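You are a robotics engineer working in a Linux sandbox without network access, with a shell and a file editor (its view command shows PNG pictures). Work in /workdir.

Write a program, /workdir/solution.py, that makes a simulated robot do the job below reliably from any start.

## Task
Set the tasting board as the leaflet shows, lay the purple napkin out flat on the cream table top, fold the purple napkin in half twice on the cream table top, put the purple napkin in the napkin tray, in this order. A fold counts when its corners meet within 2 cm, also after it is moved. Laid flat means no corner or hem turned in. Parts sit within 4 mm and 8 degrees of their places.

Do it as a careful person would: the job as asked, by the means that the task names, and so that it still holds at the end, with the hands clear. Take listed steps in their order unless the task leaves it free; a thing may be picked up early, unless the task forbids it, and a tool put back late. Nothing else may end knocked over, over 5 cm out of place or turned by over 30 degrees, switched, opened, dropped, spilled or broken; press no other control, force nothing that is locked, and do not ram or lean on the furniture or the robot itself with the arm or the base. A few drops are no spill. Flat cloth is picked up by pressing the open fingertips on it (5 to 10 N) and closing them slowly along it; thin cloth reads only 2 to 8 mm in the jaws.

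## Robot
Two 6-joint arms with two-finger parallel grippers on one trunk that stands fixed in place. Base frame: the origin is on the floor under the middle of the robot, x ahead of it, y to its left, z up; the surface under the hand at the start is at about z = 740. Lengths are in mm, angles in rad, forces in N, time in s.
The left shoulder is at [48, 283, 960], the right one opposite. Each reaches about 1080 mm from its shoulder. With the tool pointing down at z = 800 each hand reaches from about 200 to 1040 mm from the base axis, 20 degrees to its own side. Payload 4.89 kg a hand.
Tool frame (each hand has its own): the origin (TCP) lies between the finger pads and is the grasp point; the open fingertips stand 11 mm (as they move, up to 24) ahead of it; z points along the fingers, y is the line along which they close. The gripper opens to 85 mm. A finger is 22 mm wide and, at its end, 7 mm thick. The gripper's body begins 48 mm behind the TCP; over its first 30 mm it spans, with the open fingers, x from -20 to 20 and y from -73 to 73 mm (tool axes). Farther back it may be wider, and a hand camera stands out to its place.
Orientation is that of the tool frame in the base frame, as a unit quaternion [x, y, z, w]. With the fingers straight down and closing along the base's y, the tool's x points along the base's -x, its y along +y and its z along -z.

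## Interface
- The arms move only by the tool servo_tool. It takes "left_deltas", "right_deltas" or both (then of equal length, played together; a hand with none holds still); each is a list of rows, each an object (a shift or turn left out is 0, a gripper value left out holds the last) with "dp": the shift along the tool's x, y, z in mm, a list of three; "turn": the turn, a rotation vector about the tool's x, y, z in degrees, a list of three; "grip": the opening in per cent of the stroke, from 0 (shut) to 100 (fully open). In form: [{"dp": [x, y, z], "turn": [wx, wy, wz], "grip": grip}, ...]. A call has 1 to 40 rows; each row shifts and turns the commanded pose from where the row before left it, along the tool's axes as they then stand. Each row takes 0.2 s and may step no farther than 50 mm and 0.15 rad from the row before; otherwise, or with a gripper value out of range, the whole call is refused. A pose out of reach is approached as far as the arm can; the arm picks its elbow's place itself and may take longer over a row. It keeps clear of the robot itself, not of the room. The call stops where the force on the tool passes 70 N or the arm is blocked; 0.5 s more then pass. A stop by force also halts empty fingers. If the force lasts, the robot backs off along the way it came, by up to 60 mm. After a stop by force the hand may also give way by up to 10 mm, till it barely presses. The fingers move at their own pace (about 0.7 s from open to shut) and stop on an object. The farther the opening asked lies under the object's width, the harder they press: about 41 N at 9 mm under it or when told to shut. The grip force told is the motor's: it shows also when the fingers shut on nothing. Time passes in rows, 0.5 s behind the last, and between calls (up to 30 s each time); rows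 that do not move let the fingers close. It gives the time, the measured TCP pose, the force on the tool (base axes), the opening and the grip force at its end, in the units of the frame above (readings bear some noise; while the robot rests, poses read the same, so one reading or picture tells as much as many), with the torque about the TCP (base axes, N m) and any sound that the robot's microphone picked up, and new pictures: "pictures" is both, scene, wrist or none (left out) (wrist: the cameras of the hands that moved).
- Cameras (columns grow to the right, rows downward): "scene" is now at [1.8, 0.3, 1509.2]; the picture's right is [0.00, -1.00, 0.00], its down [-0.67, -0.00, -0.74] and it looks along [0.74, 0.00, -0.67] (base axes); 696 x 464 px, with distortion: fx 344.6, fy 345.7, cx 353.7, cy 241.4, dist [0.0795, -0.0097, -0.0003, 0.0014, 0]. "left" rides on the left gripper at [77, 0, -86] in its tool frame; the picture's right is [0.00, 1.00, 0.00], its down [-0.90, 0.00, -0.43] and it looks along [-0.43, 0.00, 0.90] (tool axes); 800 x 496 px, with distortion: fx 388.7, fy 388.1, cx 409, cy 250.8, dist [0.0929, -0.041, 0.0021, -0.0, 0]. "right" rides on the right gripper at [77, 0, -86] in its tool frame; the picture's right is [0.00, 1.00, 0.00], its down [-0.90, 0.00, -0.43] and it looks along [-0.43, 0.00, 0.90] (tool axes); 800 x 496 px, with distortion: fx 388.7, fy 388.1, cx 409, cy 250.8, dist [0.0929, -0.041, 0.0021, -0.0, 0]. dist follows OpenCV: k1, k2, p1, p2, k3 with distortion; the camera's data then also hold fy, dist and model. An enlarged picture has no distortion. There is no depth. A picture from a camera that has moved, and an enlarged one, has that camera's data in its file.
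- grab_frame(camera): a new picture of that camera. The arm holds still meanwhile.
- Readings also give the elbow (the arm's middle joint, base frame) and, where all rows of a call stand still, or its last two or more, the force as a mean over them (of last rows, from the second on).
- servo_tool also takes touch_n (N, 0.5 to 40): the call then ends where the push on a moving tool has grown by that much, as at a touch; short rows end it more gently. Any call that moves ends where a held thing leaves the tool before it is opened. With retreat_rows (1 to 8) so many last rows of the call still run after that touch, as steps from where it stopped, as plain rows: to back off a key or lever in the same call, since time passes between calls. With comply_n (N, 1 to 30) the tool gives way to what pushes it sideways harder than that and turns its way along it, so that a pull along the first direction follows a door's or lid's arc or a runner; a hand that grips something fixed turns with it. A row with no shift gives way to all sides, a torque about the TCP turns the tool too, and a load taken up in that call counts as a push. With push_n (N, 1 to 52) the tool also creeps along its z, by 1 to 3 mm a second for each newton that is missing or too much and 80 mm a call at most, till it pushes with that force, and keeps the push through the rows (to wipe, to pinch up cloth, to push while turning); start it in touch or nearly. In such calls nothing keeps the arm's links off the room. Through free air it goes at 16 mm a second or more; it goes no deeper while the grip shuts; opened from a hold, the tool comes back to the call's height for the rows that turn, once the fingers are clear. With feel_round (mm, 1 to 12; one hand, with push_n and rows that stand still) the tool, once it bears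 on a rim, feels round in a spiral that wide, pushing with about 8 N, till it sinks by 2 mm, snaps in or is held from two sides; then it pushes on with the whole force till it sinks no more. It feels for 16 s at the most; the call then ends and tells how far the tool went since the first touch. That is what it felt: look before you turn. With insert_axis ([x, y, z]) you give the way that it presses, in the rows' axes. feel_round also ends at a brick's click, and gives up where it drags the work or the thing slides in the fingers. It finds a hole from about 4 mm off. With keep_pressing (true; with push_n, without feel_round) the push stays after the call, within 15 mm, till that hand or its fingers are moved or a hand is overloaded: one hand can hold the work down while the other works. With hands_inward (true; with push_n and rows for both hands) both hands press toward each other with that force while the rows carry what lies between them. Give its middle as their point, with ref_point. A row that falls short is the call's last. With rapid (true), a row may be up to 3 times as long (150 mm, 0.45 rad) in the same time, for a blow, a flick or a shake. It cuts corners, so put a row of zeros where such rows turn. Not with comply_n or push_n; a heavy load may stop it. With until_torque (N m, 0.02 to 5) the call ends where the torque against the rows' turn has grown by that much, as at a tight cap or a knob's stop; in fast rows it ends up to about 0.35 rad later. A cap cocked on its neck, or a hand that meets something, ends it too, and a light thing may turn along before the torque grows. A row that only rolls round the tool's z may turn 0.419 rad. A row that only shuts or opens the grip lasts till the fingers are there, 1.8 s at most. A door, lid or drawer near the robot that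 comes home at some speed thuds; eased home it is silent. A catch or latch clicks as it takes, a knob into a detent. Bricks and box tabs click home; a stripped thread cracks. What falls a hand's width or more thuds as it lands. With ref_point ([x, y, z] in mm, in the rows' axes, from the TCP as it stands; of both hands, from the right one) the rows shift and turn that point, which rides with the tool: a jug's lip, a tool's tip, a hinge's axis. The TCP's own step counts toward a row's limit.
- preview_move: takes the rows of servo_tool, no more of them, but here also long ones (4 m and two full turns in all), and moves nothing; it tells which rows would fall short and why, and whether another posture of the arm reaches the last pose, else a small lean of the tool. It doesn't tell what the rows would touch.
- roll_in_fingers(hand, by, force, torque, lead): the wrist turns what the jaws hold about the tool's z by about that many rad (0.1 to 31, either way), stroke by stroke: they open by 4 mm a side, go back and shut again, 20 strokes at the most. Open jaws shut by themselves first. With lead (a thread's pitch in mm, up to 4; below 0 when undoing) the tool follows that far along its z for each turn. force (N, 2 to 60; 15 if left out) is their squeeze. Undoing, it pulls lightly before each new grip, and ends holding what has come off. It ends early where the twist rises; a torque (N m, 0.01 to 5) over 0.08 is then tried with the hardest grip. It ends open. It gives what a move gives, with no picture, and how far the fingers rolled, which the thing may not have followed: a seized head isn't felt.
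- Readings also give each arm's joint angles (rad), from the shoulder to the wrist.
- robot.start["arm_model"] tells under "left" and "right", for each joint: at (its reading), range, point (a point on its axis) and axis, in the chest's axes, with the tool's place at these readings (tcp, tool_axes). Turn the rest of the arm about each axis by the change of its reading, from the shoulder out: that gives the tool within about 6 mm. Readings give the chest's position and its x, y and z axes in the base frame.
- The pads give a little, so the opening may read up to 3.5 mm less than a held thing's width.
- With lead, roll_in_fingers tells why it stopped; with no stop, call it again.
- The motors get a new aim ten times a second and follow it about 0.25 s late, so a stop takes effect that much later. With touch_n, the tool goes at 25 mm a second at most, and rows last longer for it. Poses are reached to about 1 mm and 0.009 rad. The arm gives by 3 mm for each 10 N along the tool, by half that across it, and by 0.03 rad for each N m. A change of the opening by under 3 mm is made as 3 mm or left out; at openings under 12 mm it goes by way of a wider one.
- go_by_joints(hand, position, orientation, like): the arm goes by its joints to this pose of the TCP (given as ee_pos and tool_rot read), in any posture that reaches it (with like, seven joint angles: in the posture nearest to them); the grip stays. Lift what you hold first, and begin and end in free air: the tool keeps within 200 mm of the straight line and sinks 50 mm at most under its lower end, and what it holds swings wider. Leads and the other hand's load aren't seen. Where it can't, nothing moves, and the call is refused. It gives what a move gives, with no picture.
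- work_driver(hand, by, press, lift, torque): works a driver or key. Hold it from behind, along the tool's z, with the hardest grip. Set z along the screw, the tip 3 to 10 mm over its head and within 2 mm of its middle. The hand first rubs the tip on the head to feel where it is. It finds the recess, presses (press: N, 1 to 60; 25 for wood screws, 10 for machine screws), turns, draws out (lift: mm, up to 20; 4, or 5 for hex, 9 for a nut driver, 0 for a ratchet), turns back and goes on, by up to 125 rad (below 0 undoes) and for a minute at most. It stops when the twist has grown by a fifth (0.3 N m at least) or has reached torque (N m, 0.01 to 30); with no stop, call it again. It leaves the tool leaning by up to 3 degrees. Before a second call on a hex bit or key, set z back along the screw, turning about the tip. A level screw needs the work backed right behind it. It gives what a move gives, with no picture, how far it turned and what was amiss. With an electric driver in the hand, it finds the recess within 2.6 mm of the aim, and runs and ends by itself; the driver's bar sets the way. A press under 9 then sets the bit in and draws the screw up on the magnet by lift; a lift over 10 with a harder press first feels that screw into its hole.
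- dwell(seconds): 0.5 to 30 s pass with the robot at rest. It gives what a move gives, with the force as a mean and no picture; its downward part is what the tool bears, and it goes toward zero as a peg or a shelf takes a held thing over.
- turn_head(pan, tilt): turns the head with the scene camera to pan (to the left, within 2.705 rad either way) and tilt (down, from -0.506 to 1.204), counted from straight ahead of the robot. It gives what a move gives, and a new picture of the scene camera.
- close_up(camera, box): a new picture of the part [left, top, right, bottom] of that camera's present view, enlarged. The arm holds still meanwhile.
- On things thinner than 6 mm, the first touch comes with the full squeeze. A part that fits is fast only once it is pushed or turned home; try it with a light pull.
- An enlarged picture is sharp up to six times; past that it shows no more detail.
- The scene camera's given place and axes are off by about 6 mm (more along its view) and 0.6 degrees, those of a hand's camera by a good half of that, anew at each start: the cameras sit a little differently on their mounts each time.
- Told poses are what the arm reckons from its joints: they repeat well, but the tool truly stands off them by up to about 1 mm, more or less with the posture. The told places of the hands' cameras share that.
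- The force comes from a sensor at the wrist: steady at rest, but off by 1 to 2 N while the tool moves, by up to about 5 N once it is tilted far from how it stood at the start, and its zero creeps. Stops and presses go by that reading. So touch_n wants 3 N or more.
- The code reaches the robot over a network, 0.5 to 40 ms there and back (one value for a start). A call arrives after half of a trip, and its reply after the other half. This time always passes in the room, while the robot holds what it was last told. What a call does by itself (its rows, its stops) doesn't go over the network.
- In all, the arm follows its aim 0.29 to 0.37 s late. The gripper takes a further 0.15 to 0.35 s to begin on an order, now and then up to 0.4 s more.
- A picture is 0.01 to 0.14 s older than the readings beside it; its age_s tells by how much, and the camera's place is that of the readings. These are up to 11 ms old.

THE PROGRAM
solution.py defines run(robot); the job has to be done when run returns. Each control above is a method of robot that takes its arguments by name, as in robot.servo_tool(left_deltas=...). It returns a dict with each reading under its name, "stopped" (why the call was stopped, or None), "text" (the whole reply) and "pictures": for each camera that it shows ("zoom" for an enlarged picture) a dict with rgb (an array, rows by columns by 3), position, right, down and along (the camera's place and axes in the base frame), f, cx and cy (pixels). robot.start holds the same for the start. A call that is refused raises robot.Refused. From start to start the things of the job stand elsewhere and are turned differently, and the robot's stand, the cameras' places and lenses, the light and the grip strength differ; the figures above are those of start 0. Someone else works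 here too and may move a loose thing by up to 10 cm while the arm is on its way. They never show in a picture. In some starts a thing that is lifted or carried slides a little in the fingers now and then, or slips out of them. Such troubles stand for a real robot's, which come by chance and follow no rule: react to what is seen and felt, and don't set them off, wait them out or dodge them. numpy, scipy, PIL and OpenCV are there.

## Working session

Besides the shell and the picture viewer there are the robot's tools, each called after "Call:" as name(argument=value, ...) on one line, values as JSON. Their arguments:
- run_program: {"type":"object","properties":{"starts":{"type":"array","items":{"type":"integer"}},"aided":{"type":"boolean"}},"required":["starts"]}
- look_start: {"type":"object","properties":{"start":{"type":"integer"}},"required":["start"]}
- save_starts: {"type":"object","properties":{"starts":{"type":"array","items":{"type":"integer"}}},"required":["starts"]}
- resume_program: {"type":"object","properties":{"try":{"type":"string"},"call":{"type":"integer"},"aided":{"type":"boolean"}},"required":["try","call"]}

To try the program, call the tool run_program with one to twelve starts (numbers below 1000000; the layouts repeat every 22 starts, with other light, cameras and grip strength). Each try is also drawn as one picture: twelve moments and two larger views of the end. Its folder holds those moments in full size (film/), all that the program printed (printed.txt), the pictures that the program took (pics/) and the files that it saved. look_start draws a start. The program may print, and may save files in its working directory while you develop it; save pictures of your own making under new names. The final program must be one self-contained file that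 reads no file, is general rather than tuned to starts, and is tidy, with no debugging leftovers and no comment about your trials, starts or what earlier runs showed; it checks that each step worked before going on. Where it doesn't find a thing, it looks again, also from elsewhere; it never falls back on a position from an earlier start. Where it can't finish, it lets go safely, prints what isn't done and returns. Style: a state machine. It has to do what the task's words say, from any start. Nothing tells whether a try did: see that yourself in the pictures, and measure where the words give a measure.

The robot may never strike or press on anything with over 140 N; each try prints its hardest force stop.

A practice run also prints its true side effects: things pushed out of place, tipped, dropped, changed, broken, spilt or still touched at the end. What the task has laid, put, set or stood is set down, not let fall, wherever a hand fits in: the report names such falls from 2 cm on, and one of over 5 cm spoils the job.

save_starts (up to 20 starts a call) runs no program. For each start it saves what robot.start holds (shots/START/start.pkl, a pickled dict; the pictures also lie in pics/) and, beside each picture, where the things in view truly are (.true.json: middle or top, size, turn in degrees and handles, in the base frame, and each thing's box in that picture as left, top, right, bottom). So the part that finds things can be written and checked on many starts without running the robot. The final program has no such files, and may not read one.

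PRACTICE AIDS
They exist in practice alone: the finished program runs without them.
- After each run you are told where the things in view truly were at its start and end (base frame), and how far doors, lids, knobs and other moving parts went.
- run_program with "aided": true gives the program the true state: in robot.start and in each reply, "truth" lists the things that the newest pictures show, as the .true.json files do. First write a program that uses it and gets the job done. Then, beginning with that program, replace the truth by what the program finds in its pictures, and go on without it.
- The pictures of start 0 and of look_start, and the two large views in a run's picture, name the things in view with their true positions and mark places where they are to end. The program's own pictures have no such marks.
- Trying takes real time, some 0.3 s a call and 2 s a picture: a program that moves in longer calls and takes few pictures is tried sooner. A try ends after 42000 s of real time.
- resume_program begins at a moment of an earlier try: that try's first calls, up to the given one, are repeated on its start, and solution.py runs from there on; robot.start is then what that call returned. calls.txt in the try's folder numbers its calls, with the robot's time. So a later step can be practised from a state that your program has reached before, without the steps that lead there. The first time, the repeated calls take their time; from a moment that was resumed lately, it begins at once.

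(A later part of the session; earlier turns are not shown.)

```bash
cd /workdir; cat src/f_job.py
```

```text
# ------------------------------------------------------------------ the job

def found(things):
    return {name: pose for name, pose in things.items() if pose is not None}


class Scene:
    """What is known of the things on the table, and the ways of looking for them."""

    SURVEY = ((660, 470, 0), (780, 400, 0), (800, 170, 0), (670, 90, 0))      # x, y to the own side, yaw

    def __init__(self, arms):
        self.arms = arms
        self.table = self.board = self.holder = self.tray = self.heap = None
        self.front = self.lane = None             # x of the table's edge, y of the napkin's work place
        self.cups, self.signs = {}, {}            # loose ones that stand, by colour
        self.strays = {}                          # rough places of signs that have left the holder
        self.set_cups, self.set_signs = {}, {}    # colours on the board, by seat

    def look_round(self, hand, shift=0.0):
        shots = []
        self.arms.park(other(hand))
        for x, y, yaw in self.SURVEY:
            pose = hand_pose((x + 0.3 * shift, SIDE[hand] * y + shift), TABLE + 290, yaw + 0.4 * shift)
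            self.arms.travel({hand: within_reach(hand, pose)}, grip=STROKE)
            picture = self.arms.picture(hand)
            shots.append((picture, self.arms.pose(hand).rotation))
        error = mount_error([View(picture) for picture, _ in shots], self.arms.reading[hand + "_ee_pos"],
                            shots[-1][1], self.arms.width(hand))
        log("mount", hand, error) #DBG
        if error is not None:
            self.arms.mount[hand] = error
        return [View(picture, rotation.apply(self.arms.mount[hand])) for picture, rotation in shots]

    def survey(self):
        """Look at the whole table and find everything that is not set yet."""
        for shift in (0, -50, 50):
            views = self.look_round("left", shift) + self.look_round("right", shift)
            missing = self.take_stock(views)
            if not missing:
                return
        raise Stuck("not found: " + ", ".join(missing))

    def take_stock(self, views):
        if self.table is None:
            self.table = find_table(views)
        self.tray = find_tray(views, self.table)
        self.heap = GRID[table_chart(views, "purple", TABLE + 15, self.table) > 0]
        self.board = find_board(views, self.table, self.holder)
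        self.holder = find_holder(views, self.table, self.board)
        things = {"tray": self.tray, "board": self.board, "sign holder": self.holder}
        wanted = [colour for colour in COLOURS if colour not in self.set_signs.values()]
        if self.holder is not None:
            self.signs = found({colour: find_sign(views, colour, self.holder) for colour in wanted if colour not in self.strays})
        self.hide_signs(views)
        self.cups = {}
        for colour in COLOURS:
            if colour not in self.set_cups.values():
                things[colour + " cup"] = place = find_cup(views, colour, self.table, self.cups.values())
                self.cups.update(found({colour: place}))
        self.hide_cups(views)
        self.strays = found({colour: find_patch(views, colour, self.table) for colour in wanted if colour not in self.signs})
        things.update({colour + " sign": self.signs.get(colour, self.strays.get(colour)) for colour in wanted})
        return [name for name, pose in things.items() if pose is None] + ["napkin"] * (len(self.heap) < 100)

    def seat(self, seat, line):
        return np.r_[placed((seat, line), self.board), self.board[2]]

    def hide_signs(self, views):
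        shapes = [placed(sign_shape(pose[3]), pose) for pose in self.signs.values()]
        if self.board is not None:
            shapes += [placed(sign_shape(BOARD_TOP - SEAT_DEPTH), self.seat(seat, SLOT_LINE)) for seat in self.set_signs]
        for view, shape in product(views, shapes):
            view.hide(shape)

    def hide_cups(self, views):
        shapes = [placed(cup_shape(), np.r_[place, 0]) for place in self.cups.values()]
        if self.board is not None:
            shapes += [placed(cup_shape(BOARD_TOP - SEAT_DEPTH), self.seat(seat, WELL_LINE)) for seat in self.set_cups]
        for view, shape in product(views, shapes):
            view.hide(shape)

    def blocks(self, *without):
        """The things that stand on the table, as obstacles."""
        foot = BOARD_TOP - SEAT_DEPTH
        blocks = {"tray": Block(self.tray, TRAY_SIZE, 0, TRAY_TOP), "board": Block(self.board, BOARD_SIZE, 0, BOARD_TOP),
                  "holder": Block(self.holder, HOLDER_SIZE, 0, TABLE + 16)}
        for colour, place in self.cups.items():
            blocks[colour + " cup"] = Block(np.r_[place, 0], (0, 0), CUP_RADIUS, TABLE + CUP_HEIGHT + 2)
        for colour, pose in self.signs.items():
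            blocks[colour + " sign"] = Block(pose, SIGN_SIZE, 0, pose[3] + SIGN_HEIGHT)
        for colour, place in self.strays.items():
            blocks[colour + " sign"] = Block(np.r_[place, 0], (0, 0), 30, TABLE + SIGN_HEIGHT)
        for seat, colour in self.set_cups.items():
            blocks[colour + " cup"] = Block(self.seat(seat, WELL_LINE), (0, 0), CUP_RADIUS, foot + CUP_HEIGHT + 2)
        for seat, colour in self.set_signs.items():
            blocks[colour + " sign"] = Block(self.seat(seat, SLOT_LINE), SIGN_SIZE, 0, foot + SIGN_HEIGHT)
        if len(self.heap):
            centre, size, yaw = cv2.minAreaRect(np.float32(self.heap))
            blocks["napkin"] = Block(np.r_[centre, yaw], size, 0, TABLE + 66)
        return [block for name, block in blocks.items() if name not in without]

    def height_over(self, points, margin, *without):
        """Height of the tallest thing within the margin of these points."""
        return max([TABLE] + [block.top for block in self.blocks(*without)
                              if gap(points, block.pose, block.size).min() - block.radius < margin])

    def free_spots(self, near, room, blocks):
        """Places on the table that the right hand reaches, best first: with so much room round them, and near."""
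        spots = GRID[::3, ::3].reshape(-1, 2)
        free = np.min([gap(spots, block.pose, block.size) - block.radius for block in blocks]
                      + [10 - gap(spots, self.table, TABLE_SIZE)], 0)
        cost = length(spots - near) - 12 * np.minimum(free, room) + 20 * np.maximum(length(spots - SHOULDERS["right"]) - 830, 0)
        return spots[np.argsort(cost)]

    def see_board(self, hand):
        """Look at the board again from where the hand is; tells whether it was where expected."""
        views = [self.arms.look(hand)]
        self.hide_signs(views)
        self.hide_cups(views)
        board = fit_board(views, self.board)
        if board is None:
            return False
        shift, self.board = length(board[:2] - self.board[:2]), board
        return shift < 12

    def search_board(self):
        """Look for the board from higher up, past what the right hand holds."""
        views = []
        for shift in ((0, 0), (70, 130), (70, -130)):
            self.arms.travel({"right": within_reach("right", hand_pose(self.board[:2] + shift, TABLE + 250))}, step=28)
            views.append(self.arms.look("right"))
            views[-1].hide(prism(circle(32), -32, 45) + self.arms.pose("right").tip)
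        board = find_board(views, self.table, self.holder)
        if board is None:
            raise Stuck("the board is not found")
        self.board = board

    def missing_parts(self):
        """Look down on the board; gives the seats whose sign, and those whose cup, is not seen in its place."""
        foot = BOARD_TOP - SEAT_DEPTH
        for _ in range(3):
            above = hand_pose(self.board[:2] - [30, 0], TABLE + 200, nearest(self.board[2] + 90, 0))
            self.arms.travel({"right": within_reach("right", above)}, grip=STROKE)
            if self.see_board("right"):
                break
            self.search_board()
        view = self.arms.look("right")
        tops = ((self.set_signs, SLOT_LINE, raised(traced(rectangle((34, 1)), 2), foot + SIGN_HEIGHT)),
                (self.set_cups, WELL_LINE, cup_rim(foot)))
        log("CHECK", [[round(float(view.shows(colour, placed(top, self.seat(seat, line)), 4)),2) for seat, colour in parts.items()] for parts, line, top in tops]) #DBG
        return [[seat for seat, colour in parts.items() if view.shows(colour, placed(top, self.seat(seat, line)), 4) < 0.6]
                for parts, line, top in tops]

    def see_holder(self, hand):
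        views = [self.arms.look(hand)]
        holder = fit_holder(views, self.holder)
        if holder is None:
            holder = find_holder(views, self.table, self.board)
        if holder is not None:
            self.holder = holder
        return holder is not None

    def see_sign(self, hand, colour):
        views = [self.arms.look(hand)]
        holder = fit_holder(views, self.holder)
        pose = None if holder is None else find_sign(views, colour, holder)
        if pose is not None:
            self.holder, self.signs[colour] = holder, pose
        return pose is not None

    def see_stray(self, colour):
        """Look at a stray sign from three sides; gives the Sign, or None."""
        views = []
        for shift in ((45, 120), (-90, 0), (45, -120)):
            place = np.maximum(self.strays[colour] + shift, self.table[:2] - np.array(TABLE_SIZE) / 2)
            self.arms.travel({"right": within_reach("right", hand_pose(place, FREE_HEIGHT))}, grip=STROKE)
            views.append(self.arms.look("right"))
        self.hide_signs(views)
        self.hide_cups(views)
        return fit_stray(views, colour, self.strays[colour])

    def see_cup(self, hand, colour):
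        views = [self.arms.look(hand)]
        self.hide_signs(views)
        place = find_cup(views, colour, self.table, [place for name, place in self.cups.items() if name != colour])
        if place is None:
            return False
        shift, self.cups[colour] = length(place - self.cups[colour]), place
        return shift < 15

    def see_front(self):
        """Find the table's front edge from close by."""
        guess = self.table[0] - TABLE_SIZE[0] / 2
        for y in self.lane + np.array([0, 150, -150]):
            self.arms.travel({"left": hand_pose((guess + 85, y), TABLE + 95)}, grip=STROKE)
            self.front = table_front(self.arms.look("left"), guess, y)
            log("FRONT", self.front) #DBG
            if self.front is not None:
                return
        raise Stuck("the table's edge is not found")

    def see_napkin(self, around=None, z=TABLE + 2):
        """Look straight down on the napkin; gives its whole outline."""
        around = np.array([self.front + NAPKIN / 2, self.lane]) if around is None else around
        self.arms.park("right")
        for _ in range(4):
            above = within_reach("left", hand_pose(around - [60, 0], TABLE + 360))
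            self.arms.travel({"left": above}, TABLE + 200, grip=STROKE)
            view = self.arms.look("left")
            outline = cloth_outline(view, around, z)
            debug_napkin(outline) #DBG
            if outline is None:
                self.survey()
                around = self.heap.mean(0)
            elif in_full_view(view, outline[outline[:, 0] > self.front + 15], z):
                seen = table_front(view, self.front, around[1])
                return outline + [0 if seen is None else self.front - seen, 0]
            else:
                around = np.maximum(outline.mean(0) + [40, 0], [self.front + NAPKIN / 2, -np.inf])
        raise Stuck("the napkin is not in full view")

    def see_drag(self, hand, expected):
        """How far the far edge of the cloth under a hand lies beyond the expected x."""
        seen = far_edge(self.arms.look(hand), self.arms.pose(hand).tip, SIDE[hand])
        return 0.0 if seen is None else seen - expected

    def see_tray(self, hand):
        view = self.arms.look(hand)
        view.hidden |= cv2.dilate(np.uint8(view.mask("purple")), np.ones((9, 9)))
        tray = find_tray([view], self.table)
        if tray is not None:
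            self.tray = tray
        return tray is not None


class BoardWork:
    """The states that set the tasting board. Each returns the next state."""

    HOLDS = sorted((Hold(*parts) for parts in product(HANDS[::-1], WEBS, TILTS)),
                   key=lambda hold: abs(hold.tilt) + 0.2 * abs(hold.web))

    def survey(self):
        self.count("look over the table", 30)
        self.scene.survey()
        return self.next_on_board if self.orders else self.read_leaflet

    def read_leaflet(self):
        self.arms.park(*HANDS)
        back = self.scene.table[0] + TABLE_SIZE[0] / 2 + 70
        for shift in (0, 250, -250, 500, -500):
            wide = View(self.arms.picture("scene"))
            y = self.scene.table[1] + shift
            region = wide.pixels([[back, y + 260, TABLE + 330], [back, y - 260, TABLE + 20]])
            view = self.arms.enlarged("scene", wide, region, 0)
            corners = find_plan(view)
            if corners is not None:
                view = self.arms.enlarged("scene", wide, wide.pixels(view.origin + 1e3 * view.rays(corners)), 25)
                corners = find_plan(view)
            self.orders = None if corners is None else read_plan(view, corners)
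            log("leaflet", self.orders) #DBG
            if self.orders:
                return self.next_on_board
        raise Stuck("the leaflet cannot be read")

    def next_on_board(self):
        scene = self.scene
        if not scene.set_signs and not self.board_at_hand():
            return self.clear_place
        if len(scene.set_signs) < len(SEATS):
            return self.look_at_sign
        return self.set_cup if len(scene.set_cups) < len(SEATS) else self.check_board

    # -- bringing the board to the front right, where the hand reaches it and the napkin has room

    def board_at_hand(self):
        board, table = self.scene.board, self.scene.table
        return board[0] < table[0] - 80 and board[1] < table[1] - 400

    def board_place(self):
        """The place for the board, and the cups that stand in its way."""
        scene, options = self.scene, []
        fixed = scene.blocks("board", *(colour + " cup" for colour in COLOURS))
        for x, y, yaw in product(range(-218, -99, 10), range(-500, -429, 10), range(-110, -69, 10)):
            pose = np.array([scene.table[0] + x, scene.table[1] + y, yaw])
            if gap(placed(rectangle(BOARD_SIZE), pose), scene.table, TABLE_SIZE).max() < -19:
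                cups = [colour for colour, place in scene.cups.items() if gap(place, pose, BOARD_SIZE) < CUP_RADIUS + 24]
                room = min(clearance(raised(placed(traced(rectangle(BOARD_SIZE), 15), pose), TABLE), fixed), 35)
                options.append((100 * len(cups) - 20 * room + 0.5 * y + 0.1 * x + abs(yaw + 90), pose, cups))
        return min(options, key=lambda option: option[0])[1:]
< truncated lines 293-339 >
...d(self):
        self.count("bring the board within reach", 14)
        scene = self.scene
        way = board_way(scene.board, self.board_place()[0])
        swept = np.vstack([placed(traced(rectangle(BOARD_SIZE), 20), pose) for pose in board_way(way[0], way[-1], 25)])
        lift = scene.height_over(swept, 15, "board") - TABLE + 16
        hold = next((hold for hold in self.usable_holds()[1] if strain(way, hold, scene.blocks("board"), lift) < 0), None)
        log("carry", hold, lift, way[0], way[-1]) #DBG
        if hold is None:
            return self.slide_board
        if not self.take_board(hold):
            return self.survey
        path = board_hands(board_way(scene.board, way[-1]), hold, lift)
        if not (self.lead(path[:1], 8) and self.lead(path, 25)):
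            return self.lost
        self.lower(path[-1].at(z=path[-1].tip[2] - lift), 15)
        self.let_go(WEBS[hold.web], 25)
        scene.board = way[-1]
        self.arms.travel({"right": hand_pose(scene.board[:2], TABLE + 190)}, grip=STROKE)
        return self.next_on_board if scene.see_board("right") else self.survey

    def slide_board(self):
        scene = self.scene
        plan = plan_slide(scene.board, scene.blocks("board"), scene.table, *self.usable_holds())
        log("slide", plan and (plan[0], plan[1][0], plan[1][-1])) #DBG
        if plan is None:
            raise Stuck("the board is out of reach")
        hold, way = plan
        if not self.take_board(hold):
            return self.survey
        self.arms.move(hold.hand, *board_hands(board_way(scene.board, way[-1]), hold), step=14)
        self.let_go(WEBS[hold.web], 25, hold.hand)
        scene.board = way[-1]
        above = hand_pose(scene.board[:2] - [120, 0], TABLE + 170)
        self.arms.travel({hold.hand: within_reach(hold.hand, above)}, grip=STROKE)
        return self.fetch_board if scene.see_board(hold.hand) else self.survey

    # -- what the right hand does with signs and cups

    CUP_DIP, SIGN_DIP = 26.0, 42.0        # how far the fingertips reach down beside them
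    CUP_WIDTH = (2 * CUP_RADIUS - 4.5, 2 * CUP_RADIUS + 3)

    def carry(self, target, hanging, margin, name):
        """Take what the hand holds to above the target, no higher than the things on the way ask for."""
        now = self.arms.pose("right")
        poses = [now.toward(target, share) for share in np.linspace(0, 1, int(length(target.tip - now.tip) / 25) + 2)]
        tops = np.array([self.scene.height_over(pose.tip[None], margin + 25, name) for pose in poses])
        heights = np.maximum.accumulate(np.maximum(tops + hanging + np.where(tops > TABLE, 24, 12), now.tip[2]))
        path = [within_reach("right", pose.at(z=z)) for pose, z in zip(poses, heights)]
        return self.lead(path[:1], 10) and self.lead(path, 28)

    def lead(self, path, step):
        """Move what the right hand holds; tells whether it is still held."""
        width = self.arms.width("right")
        return self.arms.move("right", *path, step=step) and self.arms.holds("right", width - 3, width + 3)

    def lower(self, pose, above, force=4, step=2.5):
        """Go down to the pose, the last part by touch; tells how far above it the hand stopped."""
        start = pose.at(z=min(pose.tip[2] + above, self.arms.pose("right").tip[2]))
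        self.arms.move("right", start, step=15)
        self.arms.settle("right", start, 0.4)
        self.arms.move("right", pose.at(z=pose.tip[2] - 4), step=step, touch_n=force)
        return self.arms.pose("right").tip[2] - pose.tip[2]

    def sink(self, seated, nudges):
        """Let the held part down at the pose, then at small shifts from it, until it sinks into its seat."""
        for nudge in nudges:
            short = self.lower(seated.at(seated.tip[:2] + turned(nudge, seated.yaw)), SEAT_DEPTH + 3, step=1.5)
            log("SINK", nudge, short, self.arms.pose("right").tip[:2] - seated.tip[:2]) #DBG
            if short < 3:
                return True
            if not self.lead([self.arms.pose("right").at(z=seated.tip[2] + SEAT_DEPTH + 3)], 5):
                break
        return False

    def feel_top(self, beside):
        """Touch the board's top with the held part, which may have slid in the fingers, and rise a little.

        Gives the hand's height at which the part is seated.
        """
        self.lower(beside.at(z=beside.tip[2] + SEAT_DEPTH), 24)
        z = self.arms.pose("right").tip[2]
        log("TOP", z - beside.tip[2] - SEAT_DEPTH) #DBG
        self.arms.move("right", beside.at(z=z + 3), step=4)
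        return z - SEAT_DEPTH

    def over_seat(self, seated, hanging, margin, name):
        """Carry the held part to its seat, wherever the board now is; seated() gives the hand's pose there."""
        for _ in range(3):
            if not self.carry(seated(), hanging, margin, name):
                return False
            if self.scene.see_board("right"):
                return True
            self.scene.search_board()
        raise Stuck("the board cannot be made out")

    def let_go(self, opening, rise, hand="right"):
        self.arms.grip(hand, opening)
        now = self.arms.pose(hand)
        self.arms.move(hand, now.at(z=now.tip[2] + rise), step=15)

    def set_down(self, hand):
        """Lower whatever the hand still holds until it touches, and let go."""
        arms = self.arms
        if arms.holds(hand, 0.8, STROKE):
            arms.move(hand, arms.pose(hand).at(z=TABLE + 6), touch_n=5)
        self.let_go(np.clip(arms.width(hand) + 20, 50, STROKE), 40, hand)

    def lost(self):
        """Something has left its place in the fingers: free them and look over the table again."""
        self.set_down("right")
        return self.survey

    def best_grip(self, place, z, yaws, opening, name):
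        """The most upright grip with one of these yaws that the arm reaches and the fingers have room for."""
        blocks, options = self.scene.blocks(name), []
        for yaw, tilt in product(yaws, (0, 6, -6, 12, -12, 18, -18, 25, -25)):
            pose = hand_pose(place, z, yaw, tilt * along(yaw))
            if overreach("right", pose.at(z=z + 35)) < -2:
                room = clearance(hand_points(pose, opening), blocks)
                options.append((abs(tilt) + 0.03 * abs(yaw) - 4 * min(room, 12), pose))
        if not options:
            raise Stuck("the " + name + " is out of reach")
        return min(options, key=lambda option: option[0])[1]

    def take_cup(self, colour):
        """Look at a cup from above and grip it; gives the hand's pose, or None."""
        arms, scene = self.arms, self.scene
        arms.park("left")
        z = TABLE + CUP_HEIGHT - self.CUP_DIP
        grip = self.best_grip(scene.cups[colour], z, range(-90, 91, 10), 66, colour + " cup")
        arms.travel({"right": within_reach("right", grip.at(z=FREE_HEIGHT))}, grip=STROKE)
        if not scene.see_cup("right", colour):
            return None
        grip = grip.at(scene.cups[colour])
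        arms.move("right", grip.at(z=z + 30), grip=66, step=25)
        arms.settle("right", grip.at(z=z + 30))
        if arms.move("right", grip, touch_n=5):
            arms.grip("right", 2 * CUP_RADIUS - 6.5)
            if arms.holds("right", *self.CUP_WIDTH):
                return grip
        self.let_go(66, 35)
        return None

    def next_sign(self):
        return next(pair for pair in zip(SEATS, self.orders[0]) if pair[0] not in self.scene.set_signs)

    def look_at_sign(self):
        self.count("set the signs", 30)
        scene, (_, colour) = self.scene, self.next_sign()
        self.arms.park("left")
        if colour in scene.strays:
            return self.recover_sign
        sign = scene.signs[colour]
        facing = hand_pose(sign[:2] - turned((0, 25), sign[2]), FREE_HEIGHT, sign[2] + 90)
        self.arms.travel({"right": within_reach("right", facing)}, grip=STROKE)
        return self.set_sign if scene.see_sign("right", colour) else self.survey

    def recover_sign(self):
        """A stray sign that stands free is taken as it is. Any other is first stood up on the table."""
        scene, (_, colour) = self.scene, self.next_sign()
        name, sign = colour + " sign", scene.see_stray(colour)
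        debug_stray(sign) #DBG
        if sign is None:
            return self.survey
        pose = np.r_[sign.centre[:2], nearest(heading(sign.axes[0]), -90), sign.centre[2] - SIGN_HEIGHT / 2 + 2]
        if sign.axes[2, 2] > 0.97 and scene.height_over(placed(rectangle((22, 36)), pose), 3, name) < pose[3] + 12:
            scene.signs[colour] = pose
            return self.set_sign
        blocks = scene.blocks(name)
        for pinch, before, after in plan_raising(sign, blocks, scene.free_spots(pose[:2], 80, blocks)[:400:2]):
            log("PINCH", pinch, pinch.on(before), pinch.on(after)) #DBG
            if not self.shift_sign(pinch.on(before), pinch.on(after), pinch.width, name):
                return self.lost
            scene.strays[colour] = after.centre[:2]
        return self.look_at_sign

    def shift_sign(self, start, end, width, name):
        """Pinch a sign at one pose and set it down at the other; tells whether it stayed in the fingers."""
        arms = self.arms
        arms.travel({"right": start.at(z=start.tip[2] + 30)}, grip=width + PINCH_PLAY)
        if self.lower(start.at(z=start.tip[2] + 2), 14) > -3.5:
            arms.servo({"right": [{"dp": [0, 0, -2]}]})
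        arms.grip("right", 0)
        if not (arms.holds("right", width - 4, width + 3) and self.carry(end, SIGN_HEIGHT, 45, name)):
            return False
        self.lower(end.at(z=end.tip[2] - 4), 20)
        self.let_go(width + PINCH_PLAY + 4, 40)
        return True

    def set_sign(self):
        arms, scene, (seat, colour) = self.arms, self.scene, self.next_sign()
        sign = scene.signs.pop(colour)
        scene.strays[colour] = sign[:2]
        turn = wrap(scene.board[2] - sign[2])
        yaws = [yaw for yaw in (sign[2], sign[2] + 180) if abs(nearest(yaw + turn, 0, 360)) < 150]
        grip = self.best_grip(sign[:2], sign[3] + SIGN_HEIGHT - self.SIGN_DIP, yaws, 24, colour + " sign")
        above = grip.at(z=grip.tip[2] + self.SIGN_DIP + 7)
        arms.move("right", within_reach("right", grip.at(z=FREE_HEIGHT)), above, grip=24)
        arms.settle("right", above)
        if arms.move("right", grip, touch_n=5):
            arms.settle("right", grip)
            arms.grip("right", 0)
        if not arms.holds("right", 1, 7):
            return self.lost

        def in_slot(aside=0.0):
            slot = scene.seat(seat, SLOT_LINE - aside)
            turn = wrap(slot[2] - sign[2])
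            yaw = nearest(grip.yaw + turn, 0, 360)
            return hand_pose(slot[:2] + aside * along(yaw), BOARD_TOP - SEAT_DEPTH + SIGN_HEIGHT - self.SIGN_DIP,
                             yaw, turned(grip.lean, turn))

        if not (self.lead([grip.at(z=grip.tip[2] + 14)], 5)
                and self.over_seat(in_slot, SIGN_HEIGHT - self.SIGN_DIP, 30, colour + " sign")
                and self.insert_sign(seat, in_slot(8.0))):
            return self.lost
        self.let_go(24, self.SIGN_DIP + 10)
        del scene.strays[colour]
        scene.set_signs[seat] = colour
        return self.look_at_sign if len(scene.set_signs) < len(SEATS) else self.check_board

    def insert_sign(self, seat, beside):
        """Hold the sign beside its slot, see the way from there and sink it in; False if it is lost."""
        arms, scene = self.arms, self.scene
        for nudges in (((0, 0), (0, 0.7), (0, -0.7)), ((0, 0), (0.9, 0), (-0.9, 0)), ((0, 0), (0, 1.4), (0, -1.4))):
            z = self.feel_top(beside)
            view, tip = arms.look("right"), arms.pose("right").tip
            way = way_to_slot(view, scene.seat(seat, SLOT_LINE), raised(tip, BOARD_TOP + tip[2] - z - SEAT_DEPTH))
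            if arms.holds("right", 1, 7) and self.sink(beside.at(tip[:2] + way, z), nudges):
                return True
            if not arms.holds("right", 1, 7):
                return False
        raise Stuck("a sign does not go into its slot")

    def set_cup(self):
        self.count("set the cups", 12)
        scene = self.scene
        seat, colour = next(pair for pair in zip(SEATS, self.orders[1]) if pair[0] not in scene.set_cups)
        grip = self.take_cup(colour)
        if grip is None:
            return self.survey
        del scene.cups[colour]

        def in_well():
            well = scene.seat(seat, WELL_LINE)
            yaw = nearest(well[2] + 90, 0)
            return hand_pose(well[:2], grip.tip[2] + BOARD_TOP - SEAT_DEPTH - TABLE, yaw, turned(grip.lean, yaw - grip.yaw))

        if not (self.over_seat(in_well, CUP_HEIGHT - self.CUP_DIP, 45, colour + " cup") and self.insert_cup(in_well())):
            return self.lost
        self.let_go(60, self.CUP_DIP + 15)
        scene.set_cups[seat] = colour
        return self.next_on_board

    def insert_cup(self, seated):
        """Let the cup down into its well, feeling for it if it meets the rim; False if it is lost."""
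        short = self.lower(seated, SEAT_DEPTH + 22, step=3)
        log("CUP short", short) #DBG
        if short < 3:
            return True
        if not self.lead([seated.at(z=seated.tip[2] + short + SEAT_DEPTH + 3)], 5):
            return False
        z = self.feel_top(seated.at(seated.tip[:2] + turned((0, 7), seated.yaw)))
        nudges = [(0, 0), *(1.5 * along(np.arange(90, 450, 60))), *(2.8 * along(np.arange(0, 360, 45)))]
        if self.sink(seated.at(z=z), nudges) or not self.arms.holds("right", *self.CUP_WIDTH):
            return self.arms.holds("right", *self.CUP_WIDTH)
        raise Stuck("a cup does not go into its well")

    def straighten_sign(self, seat):
        """Shut the fingers on the top of a sign that may lean in its slot."""
        slot = self.scene.seat(seat, SLOT_LINE)
        grip = hand_pose(slot[:2], BOARD_TOP - SEAT_DEPTH + SIGN_HEIGHT - 16, nearest(slot[2], -80))
        above = grip.at(z=grip.tip[2] + 25)
        self.arms.travel({"right": above}, grip=32)
        self.arms.settle("right", above, 0.4)
        if self.arms.move("right", grip, touch_n=4):
            self.arms.grip("right", 0)
        self.let_go(24, 30)

    def check_board(self):
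        """See that what has been set so far is in its place."""
        scene = self.scene
        signs, cups = scene.missing_parts()
        if signs:
            for seat in signs:
                self.straighten_sign(seat)
            signs, cups = scene.missing_parts()
        if signs or cups:
            self.count("set the board", 5)
            for parts, seats in ((scene.set_signs, signs), (scene.set_cups, cups)):
                for seat in seats:
                    del parts[seat]
            return self.survey
        if len(scene.set_cups) < len(SEATS):
            return self.set_cup
        self.done.add(SET)
        scene.survey()
        return self.make_room
```

```bash
cd /workdir; cat src/a_head.py src/d_arm.py src/e_plan.py src/z_run.py
```

```text
"""Set the tasting board, then spread, fold and stow the purple napkin.

Lengths are in mm and angles in degrees. A flat pose is (x, y, yaw) in the base frame.
"""
from collections import Counter, namedtuple
from itertools import permutations, product

import cv2
import numpy as np
from scipy.ndimage import gaussian_filter1d
from scipy.spatial.transform import Rotation

HANDS = ("left", "right")
SIDE = {"left": 1, "right": -1}
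COLOURS = ("green", "blue", "yellow", "red")
AHEAD, LEFT, UP = np.array([1.0, 0.0]), np.array([0.0, 1.0]), np.array([0.0, 0.0, 1.0])

TABLE = 740.0
TABLE_SIZE = (580.0, 1340.0)
BOARD_SIZE, BOARD_TOP, SEAT_DEPTH = (300.0, 90.0), TABLE + 22, 10.0
SEATS = (-112.5, -37.5, 37.5, 112.5)      # along the board, from the left with its slots at the back
WELL_LINE, SLOT_LINE = -12.0, 33.4        # across the board
SLOT_SIZE = (42.0, 6.0)
HOLDER_SIZE, HOLDER_FLOOR = (240.0, 50.0), TABLE + 8
SIGN_SIZE, SIGN_HEIGHT = (40.0, 5.0), 60.0
CUP_RADIUS, CUP_HEIGHT = 24.0, 38.0
TRAY_SIZE, TRAY_FLOOR, TRAY_TOP = (210.0, 210.0), TABLE + 5, TABLE + 20
NAPKIN, HALF_NAPKIN = 290.0, 145.0

STEPS = SET, SPREAD, FOLD, STOW = ("set the tasting board", "lay the napkin flat", "fold the napkin twice",
                                   "put the napkin in the tray")


class Stuck(Exception):
    """A step cannot be done."""


# ------------------------------------------------------------------ plane geometry

def length(v):
    return np.linalg.norm(v, axis=-1)


def unit(v):
    return np.asarray(v, float) / (length(v)[..., None] + 1e-9)


def heading(v):
    v = np.asarray(v, float)
    return np.degrees(np.arctan2(v[..., 1], v[..., 0]))


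def along(angle):
    return np.stack([np.cos(np.radians(angle)), np.sin(np.radians(angle))], -1)


def wrap(angle, period=360):
    return (angle + period / 2) % period - period / 2


def nearest(angle, wish, period=180):
    """The equivalent of the angle that lies nearest to the wished one."""
    return wish + wrap(angle - wish, period)


def turned(points, angle):
    """Points (2-D or 3-D) turned about the vertical."""
    out = np.array(points, float)
    c, s = along(angle)
    out[..., :2] = out[..., :2] @ np.array([[c, s], [-s, c]])
    return out


def placed(points, pose):
    """Points of a thing's own frame in the base frame."""
    out = turned(points, pose[2])
    out[..., :2] += pose[:2]
    return out


def local(points, pose):
    return turned(np.asarray(points, float)[..., :2] - pose[:2], -pose[2])


def raised(points, z):
    points = np.asarray(points, float)[..., :2]
    return np.concatenate([points, np.broadcast_to(z, points.shape[:-1])[..., None]], -1)


def rectangle(size, centre=(0, 0)):
    return np.array([[1, 1], [-1, 1], [-1, -1], [1, -1]]) * np.array(size) / 2 + centre


def circle(radius, centre=(0, 0)):
    return radius * along(np.arange(0, 360, 15)) + centre


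def prism(outline, low, high):
    return np.vstack([raised(outline, low), raised(outline, high)])


def traced(outline, step):
    """Evenly spaced points along a closed outline."""
    ends = np.roll(outline, -1, 0)
    return np.vstack([np.linspace(a, b, int(length(b - a) / step) + 1, endpoint=False)
                      for a, b in zip(outline, ends)])


def gap(points, pose, size):
    """Distance of points from a rectangle; negative inside it."""
    over = np.abs(local(points, pose)) - np.array(size) / 2
    return length(np.maximum(over, 0)) + np.minimum(over.max(-1), 0)


# ------------------------------------------------------------------ the arms

SHOULDERS = {"left": np.array([60.0, 420.0]), "right": np.array([60.0, -420.0])}
SHOULDER_HEIGHT, ARM_LENGTH, WRIST_OFFSET, WRIST_LINK, TOOL_LENGTH = 960.0, 810.0, 134.0, 100.0, 266.0
TIP_AHEAD, STROKE = 24.0, 85.0
FREE_HEIGHT = TABLE + 130                 # fingertips pass over everything at this height
DOWN = Rotation.from_quat([0, 1, 0, 0])
Block = namedtuple("Block", "pose size radius top")


class Pose(namedtuple("Pose", "tip yaw lean")):
    """A hand: the place of its shut fingertips, its turn, and how its fingers lean from straight down.

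    At yaw 0 the fingers close along y and the camera is on the robot's side.
    """

    @property
    def rotation(self):
        lean = Rotation.from_rotvec(np.radians([self.lean[1], -self.lean[0], 0]))
        return lean * Rotation.from_euler("z", self.yaw, degrees=True) * DOWN

    @property
    def axis(self):
        tilt = np.radians(length(self.lean))
        return np.r_[np.sin(tilt) * unit(self.lean), -np.cos(tilt)]

    def at(self, place=None, z=None):
        return self._replace(tip=raised(self.tip if place is None else place, self.tip[2] if z is None else z))

    def toward(self, other, share):
        return Pose(*(a + (b - a) * share for a, b in zip(self, other)))


def hand_pose(place, z, yaw=0.0, lean=(0, 0)):
    return Pose(raised(place, z), float(yaw), np.array(lean, float))


def pose_of(hand, tip, rotation):
    """The Pose with this rotation, its yaw as the wrist gets there."""
    axis = rotation.apply(UP)
    lean = np.degrees(np.arccos(np.clip(-axis[2], -1, 1))) * unit(axis[:2])
    yaw = np.degrees((Pose(tip, 0, lean).rotation.inv() * rotation).as_rotvec()[2])
    return Pose(tip, nearest(-yaw, heading(tip[:2] - SHOULDERS[hand]), 360), lean)


def overreach(hand, pose):
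    """By how much a pose lies beyond the arm's reach; negative within it."""
    wrist = pose.tip - TOOL_LENGTH * pose.axis
    out = wrist[:2] - SHOULDERS[hand]
    span = np.sqrt(max(out @ out - WRIST_OFFSET ** 2, 1.0))
    plane = heading(out) + SIDE[hand] * np.degrees(np.arctan2(WRIST_OFFSET, span))
    link = WRIST_LINK * unit([-pose.axis[2], pose.axis[:2] @ along(plane)])
    return length(np.array([span, wrist[2] - SHOULDER_HEIGHT]) - link) - ARM_LENGTH


def within_reach(hand, pose):
    """The pose, leaning outward as far as the arm needs to get there."""
    outward = unit(pose.tip[:2] - SHOULDERS[hand])
    for tilt in range(0, 46):
        leaning = pose._replace(lean=pose.lean + tilt * outward)
        if overreach(hand, leaning) < -6:
            break
    return leaning


def fingers_ahead(opening):
    """How far the fingertips stand ahead of the tool's origin; they draw back as they open."""
    return 10.5 + 57 * (np.sqrt(1 - ((opening / 2 - 5) / 57) ** 2) - 0.755)


def hand_points(pose, opening):
    """Points on the underside of the fingers, the gripper's body and its camera."""
    half, tip = opening / 2, fingers_ahead(opening)
    rings = ((11, half, tip), (11, half + 8, tip), (11, half + 13, tip - 18), (14, half + 24, tip - 40),
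             (20, 0, -48), (20, 37, -48), (20, 73, -48))
    points = [(x * wide, y * out, z) for wide, out, z in rings for x in (-1, 0, 1) for y in (-1, 1)]
    points += [(x, y, -68) for x in (55, 100) for y in (-25, 25)]
    return pose.tip + pose.rotation.apply(np.array(points) - [0, 0, TIP_AHEAD])


def clearance(points, blocks):
    """Least sideways distance of 3-D points from the blocks that reach up to them."""
    least = np.inf
    for block in blocks:
        low = points[points[:, 2] < block.top + 4]
        if len(low):
            least = min(least, gap(low, block.pose, block.size).min() - block.radius)
    return least


def other(hand):
    return HANDS[1 - HANDS.index(hand)]


class Arms:
    """Moves the hands along paths of Poses and takes pictures."""

    def __init__(self, robot):
        self.robot, self.reading = robot, robot.start
        self.sunk = dict.fromkeys(HANDS, 0.0)
        self.mount = {hand: np.zeros(3) for hand in HANDS}

    def pose(self, hand):
        rotation = Rotation.from_quat(self.reading[hand + "_tool_rot"])
        return pose_of(hand, self.reading[hand + "_ee_pos"] + TIP_AHEAD * rotation.apply(UP), rotation)

    def width(self, hand):
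        return self.reading[hand + "_grip_width"]

    def holds(self, hand, least, most):
        return least < self.width(hand) < most and self.reading[hand + "_grasp_force"] > 3

    def servo(self, rows, **options):
        """Play rows of the tool's own steps; tells whether they ran to their end."""
        self.reading = self.robot.servo_tool(**{hand + "_deltas": rows[hand] for hand in rows}, **options)
        for hand in rows:
            self.sunk[hand] = 0.3 * options.get("push_n", 0)
        return not self.reading["stopped"]

    def follow(self, paths, step=48.0, grip=None, **options):
        """Lead each hand through its Poses, the hands in time with each other."""
        now = {hand: self.pose(hand) for hand in paths}
        now = {hand: pose._replace(tip=pose.tip + self.sunk[hand] * pose.axis) for hand, pose in now.items()}
        rows = {hand: [] for hand in paths}
        for goals in zip(*paths.values()):
            legs = {hand: (now[hand], goal) for hand, goal in zip(paths, goals)}
            turns = {hand: abs(b.yaw - a.yaw) + length(b.lean - a.lean) for hand, (a, b) in legs.items()}
            count = int(max(max(length(b.tip - a.tip) / min(step, 45), turns[hand] / 8)
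                            for hand, (a, b) in legs.items())) + 1
            for i, (hand, (a, b)) in product(range(count), legs.items()):
                before, after = now[hand], a.toward(b, (i + 1) / count)
                shift = after.tip - before.tip - TIP_AHEAD * (after.axis - before.axis)
                rows[hand].append({"dp": before.rotation.inv().apply(shift).tolist(),
                                   "turn": np.degrees((before.rotation.inv() * after.rotation).as_rotvec()).tolist(),
                                   **({} if grip is None else {"grip": 100 * grip / STROKE})})
                now[hand] = after
        total = len(rows[next(iter(rows))])
        return all(self.servo({hand: rows[hand][i:i + 40] for hand in rows}, **options) for i in range(0, total, 40))

    def move(self, hand, *poses, **options):
        return self.follow({hand: poses}, **options)

    def settle(self, hand, pose, slack=1.8):
        """Take out what is left of the way to a pose."""
        now = self.pose(hand)
        if length(now.tip - pose.tip) > slack or abs(now.yaw - pose.yaw) + length(now.lean - pose.lean) > 1:
            self.move(hand, pose, step=10)

    def travel(self, goals, height=FREE_HEIGHT, **options):
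        """Take each hand up, over and down to its pose."""
        def high(hand, pose):
            return within_reach(hand, pose.at(z=max(pose.tip[2], height)))

        return self.follow({hand: [high(hand, self.pose(hand)), high(hand, goal), goal]
                            for hand, goal in goals.items()}, **options)

    @staticmethod
    def home(hand):
        return hand_pose((560, SIDE[hand] * 470), TABLE + 260)

    def park(self, *hands):
        away = {hand: self.home(hand) for hand in hands if length(self.pose(hand).tip - self.home(hand).tip) > 10}
        if away:
            self.travel(away)

    def grip(self, hand, opening):
        self.servo({hand: [{"grip": 100 * opening / STROKE}]})

    def view(self, hand, picture):
        return View(picture, self.pose(hand).rotation.apply(self.mount[hand]))

    def picture(self, camera):
        if camera == "scene":
            return self.robot.grab_frame(camera=camera)["pictures"][camera]
        self.servo({camera: [{}]}, pictures="wrist")
        return self.reading["pictures"][camera]

    def look(self, hand):
        return self.view(hand, self.picture(hand))

    def enlarged(self, camera, view, pixels, margin):
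        """A close-up of the part of a camera's view that holds these pixels."""
        size = np.array(view.light.shape[::-1])
        box = np.r_[np.clip(pixels.min(0) - margin, 0, size - 20), np.clip(pixels.max(0) + margin, 20, size)]
        picture = self.robot.close_up(camera=camera, box=[int(value) for value in box])["pictures"]["zoom"]
        return View(picture) if camera == "scene" else self.view(camera, picture)


# ------------------------------------------------------------------ planning the board's way

WEBS = {0.0: 66, 75.0: 66, -75.0: 66, 141.0: 50, -141.0: 50}      # walls beside the wells: opening to take them
WEB_DIP = 8.5
TILTS = (0, 10, -10, 20, -20, 30, -30, 38, -38, 45, -45)
Hold = namedtuple("Hold", "hand web tilt")


def board_hands(way, hold, lift=0.0):
    """The hand's poses along the board's way: on a wall, leaning across it, its lowest corner dipped in a well."""
    tilt = np.radians(max(abs(hold.tilt), 1e-3))
    ahead, behind = min(WEB_DIP / np.tan(tilt), 22 * np.cos(tilt)), WEB_DIP * np.tan(tilt)
    across = WELL_LINE + np.sign(hold.tilt) * (11 * np.cos(tilt) - (ahead - behind) / 2)
    yaw = nearest(way[0][2] + 90, 0)
    return [hand_pose(placed((hold.web, across), board), BOARD_TOP - WEB_DIP + 11 * np.sin(tilt) + lift,
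                      yaw + board[2] - way[0][2], hold.tilt * along(board[2] + 90)) for board in way]


def board_way(start, end, count=10):
    return np.linspace(start, np.r_[end[:2], nearest(end[2], start[2])], count)


def strain(way, hold, blocks, lift=0.0):
    """By how much the hand lacks reach or room to lead the board along the way; negative if it has both."""
    poses = board_hands(way, hold)
    lack = 3 + max(overreach(hold.hand, pose.at(z=pose.tip[2] + max(lift, 25))) for pose in poses)
    if lack > 0:
        return lack
    low = np.vstack([hand_points(pose, WEBS[hold.web]) for pose in ([poses[0], poses[-1]] if lift else poses)])
    return max(lack, 6 - clearance(low, blocks))


def board_room(board, blocks, table):
    """Least distances of the board from the blocks and from the table's edges."""
    outline = placed(traced(rectangle(BOARD_SIZE), 10), board)
    inside = min(gap(block.pose[:2], board, BOARD_SIZE) - block.radius for block in blocks)
    return np.array([min(clearance(raised(outline, TABLE), blocks), inside), -gap(outline, table, TABLE_SIZE).max()])


def plan_slide(board, blocks, table, holds, carry):
    """A hold and a straight way that slide the board to where a carrying hold gets at it best."""
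    def cost(pose):
        return (max(min(strain([pose], hold, blocks, 90) for hold in carry), -10)
                + 0.04 * length(pose[:2] - board[:2]) + 0.15 * abs(pose[2] - board[2]))

    margins = np.minimum(board_room(board, blocks, table) - 3, (22, 14))
    ends = [board + step for step in product(range(-140, 21, 20), range(-240, 81, 20), range(-50, 51, 10))]
    ends = [end for end in ends if (board_room(end, blocks, table) > margins).all()]
    holds = [hold for hold in holds if strain([board], hold, blocks) < 0]
    costs = np.array([cost(end) for end in ends])
    for index in np.argsort(costs)[:(costs < max(cost(board) - 3, 0)).sum()]:
        way = board_way(board, ends[index])
        if length(way[-1] - board) > 0 and all((board_room(pose, blocks, table) > margins).all() for pose in way):
            for hold in holds:
                if strain(way, hold, blocks) < 0:
                    return hold, way
    return None


# ------------------------------------------------------------------ planning how to stand a fallen sign up

PINCH_PLAY = 11.0                         # the fingers come down so much wider than the sign


class Pinch(namedtuple("Pinch", "closing pointing place")):
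    """A grip on two opposite sides of a sign, in the sign's own axes."""

    @property
    def width(self):
        return abs(self.closing @ [*SIGN_SIZE, SIGN_HEIGHT])

    def on(self, sign):
        """The right hand's pose. On edges, the lowest corners of its fingertips reach just past the sign's lower face."""
        camera = unit(np.cross(self.closing, self.pointing))
        tip = self.place + [0, 0 if self.closing[1] else 11 * abs(camera[1]) - 5, 0]
        axes = np.array([camera, self.closing, np.cross(camera, self.closing)]) @ sign.axes
        return pose_of("right", sign.centre + tip @ sign.axes, Rotation.from_matrix(axes.T))

    def room(self, sign, blocks):
        """By how much the hand keeps off things and within its reach and its wrist's range."""
        pose = self.on(sign)
        points = hand_points(pose, self.width + PINCH_PLAY)
        return min(clearance(points, blocks), points[-4:, 2].min() - TABLE - 15, 50 - length(pose.lean),
                   -overreach("right", pose.at(z=pose.tip[2] + 60)),
                   150 - abs(pose.yaw - heading(pose.tip[:2] - SHOULDERS["right"])))


RAISING_PINCH = Pinch(np.array([1, 0, 0]), np.array([0, -1, -1]), 15 * UP)


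def flat_and_upright(place, way):
    """A sign that lies on the table with its top end pointing that way, and the same sign stood up."""
    top = raised(along(way), 0)
    return (Sign(raised(place, TABLE + SIGN_SIZE[1] / 2), np.array([np.cross(UP, top), UP, top])),
            Sign(raised(place, TABLE + SIGN_HEIGHT / 2), np.array([np.cross(UP, top), -top, UP])))


def edge_pinches(sign):
    """Grips by which a sign can be laid flat, each with its drawback and the Sign with its upper face counted as such."""
    for flip, edges, way, share in product((1, -1), (0, 2), (1, -1), (0, 0.3, -0.3)):
        start = sign._replace(axes=sign.axes * [[flip], [flip], [1]])
        if start.axes[1, 2] > -0.1 and abs(start.axes[edges, 2]) < 0.75:
            place = share * np.eye(3)[2 - edges] * [*SIGN_SIZE, SIGN_HEIGHT]
            yield (3 + 3 * abs(share) + 8 * abs(start.axes[edges, 2]) + edges / 2,
                   Pinch(way * np.eye(3)[edges], -start.axes[:, 2] - [0, 1, 0], place), start)


def face_pinches(sign):
    """The same for grips by which a sign that stands on its foot or on a long side can be set upright."""
    pointing = -unit(sign.axes[:, 2] * [1, 0, 1] + UP)
    if abs(sign.axes[1, 2]) < 0.3 and sign.axes[2, 2] > -0.3:
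        for way, back in product((1, -1), (0, 7, 14)):
            yield back / 7, Pinch(way * np.eye(3)[1], pointing, -back * pointing), sign


def plan_raising(sign, blocks, spots):
    """The moves, each a Pinch with the Sign before and after, that stand a sign up on one of the spots."""
    felt = [block._replace(top=block.top - 9) for block in blocks]
    takes = sorted([*face_pinches(sign), *edge_pinches(sign)], key=lambda take: take[0] - min(take[1].room(take[2], felt), 6))
    for (_, pinch, start), spot, turn in product(takes[:6], spots, (90, -90, 50, -50, 0, 180)):
        flat, upright = flat_and_upright(spot, heading(spot - SHOULDERS["right"]) + turn)
        moves = [(pinch, start, upright)] if pinch.closing[1] else [(pinch, start, flat), (RAISING_PINCH, flat, upright)]
        ends = [(grip, after) for grip, _, after in moves] + [(grip, before) for grip, before, _ in moves[1:]]
        if all(grip.room(pose, blocks) > 4 for grip, pose in ends):
            return moves
    raise Stuck("there is no room to stand a fallen sign up")


class Job(BoardWork, NapkinWork):
    """The state machine's memory."""

    def __init__(self, robot):
        self.arms = Arms(robot)
        self.scene, self.fingers = Scene(self.arms), Fingers(self.arms)
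        self.orders = self.outline = self.sheet = self.holder_home = None
        self.hems_near = False
        self.done, self.tries, self.failed_holds = set(), Counter(), []

    def count(self, aim, most):
        """Count a try at something, and give up after too many."""
        self.tries[aim] += 1
        if self.tries[aim] > most:
            raise Stuck("could not " + aim)

    def withdraw(self):
        """Set down whatever is held, and take the hands out of the way."""
        for hand in HANDS:
            if self.arms.holds(hand, 0.8, STROKE):
                self.set_down(hand)
        self.arms.park(*HANDS)


def run(robot):
    job = Job(robot)
    state = job.survey
    state = debug_start(job, state) #DBG
    try:
        while state:
            log("STATE", state.__name__) #DBG
            state = state()
    except (Stuck, robot.Refused) as reason:
        print("Stopped:", reason)
    job.withdraw()
    undone = [step for step in STEPS if step not in job.done]
    print("Not done: " + "; ".join(undone) if undone else "All done.")
    debug_end(job) #DBG
```

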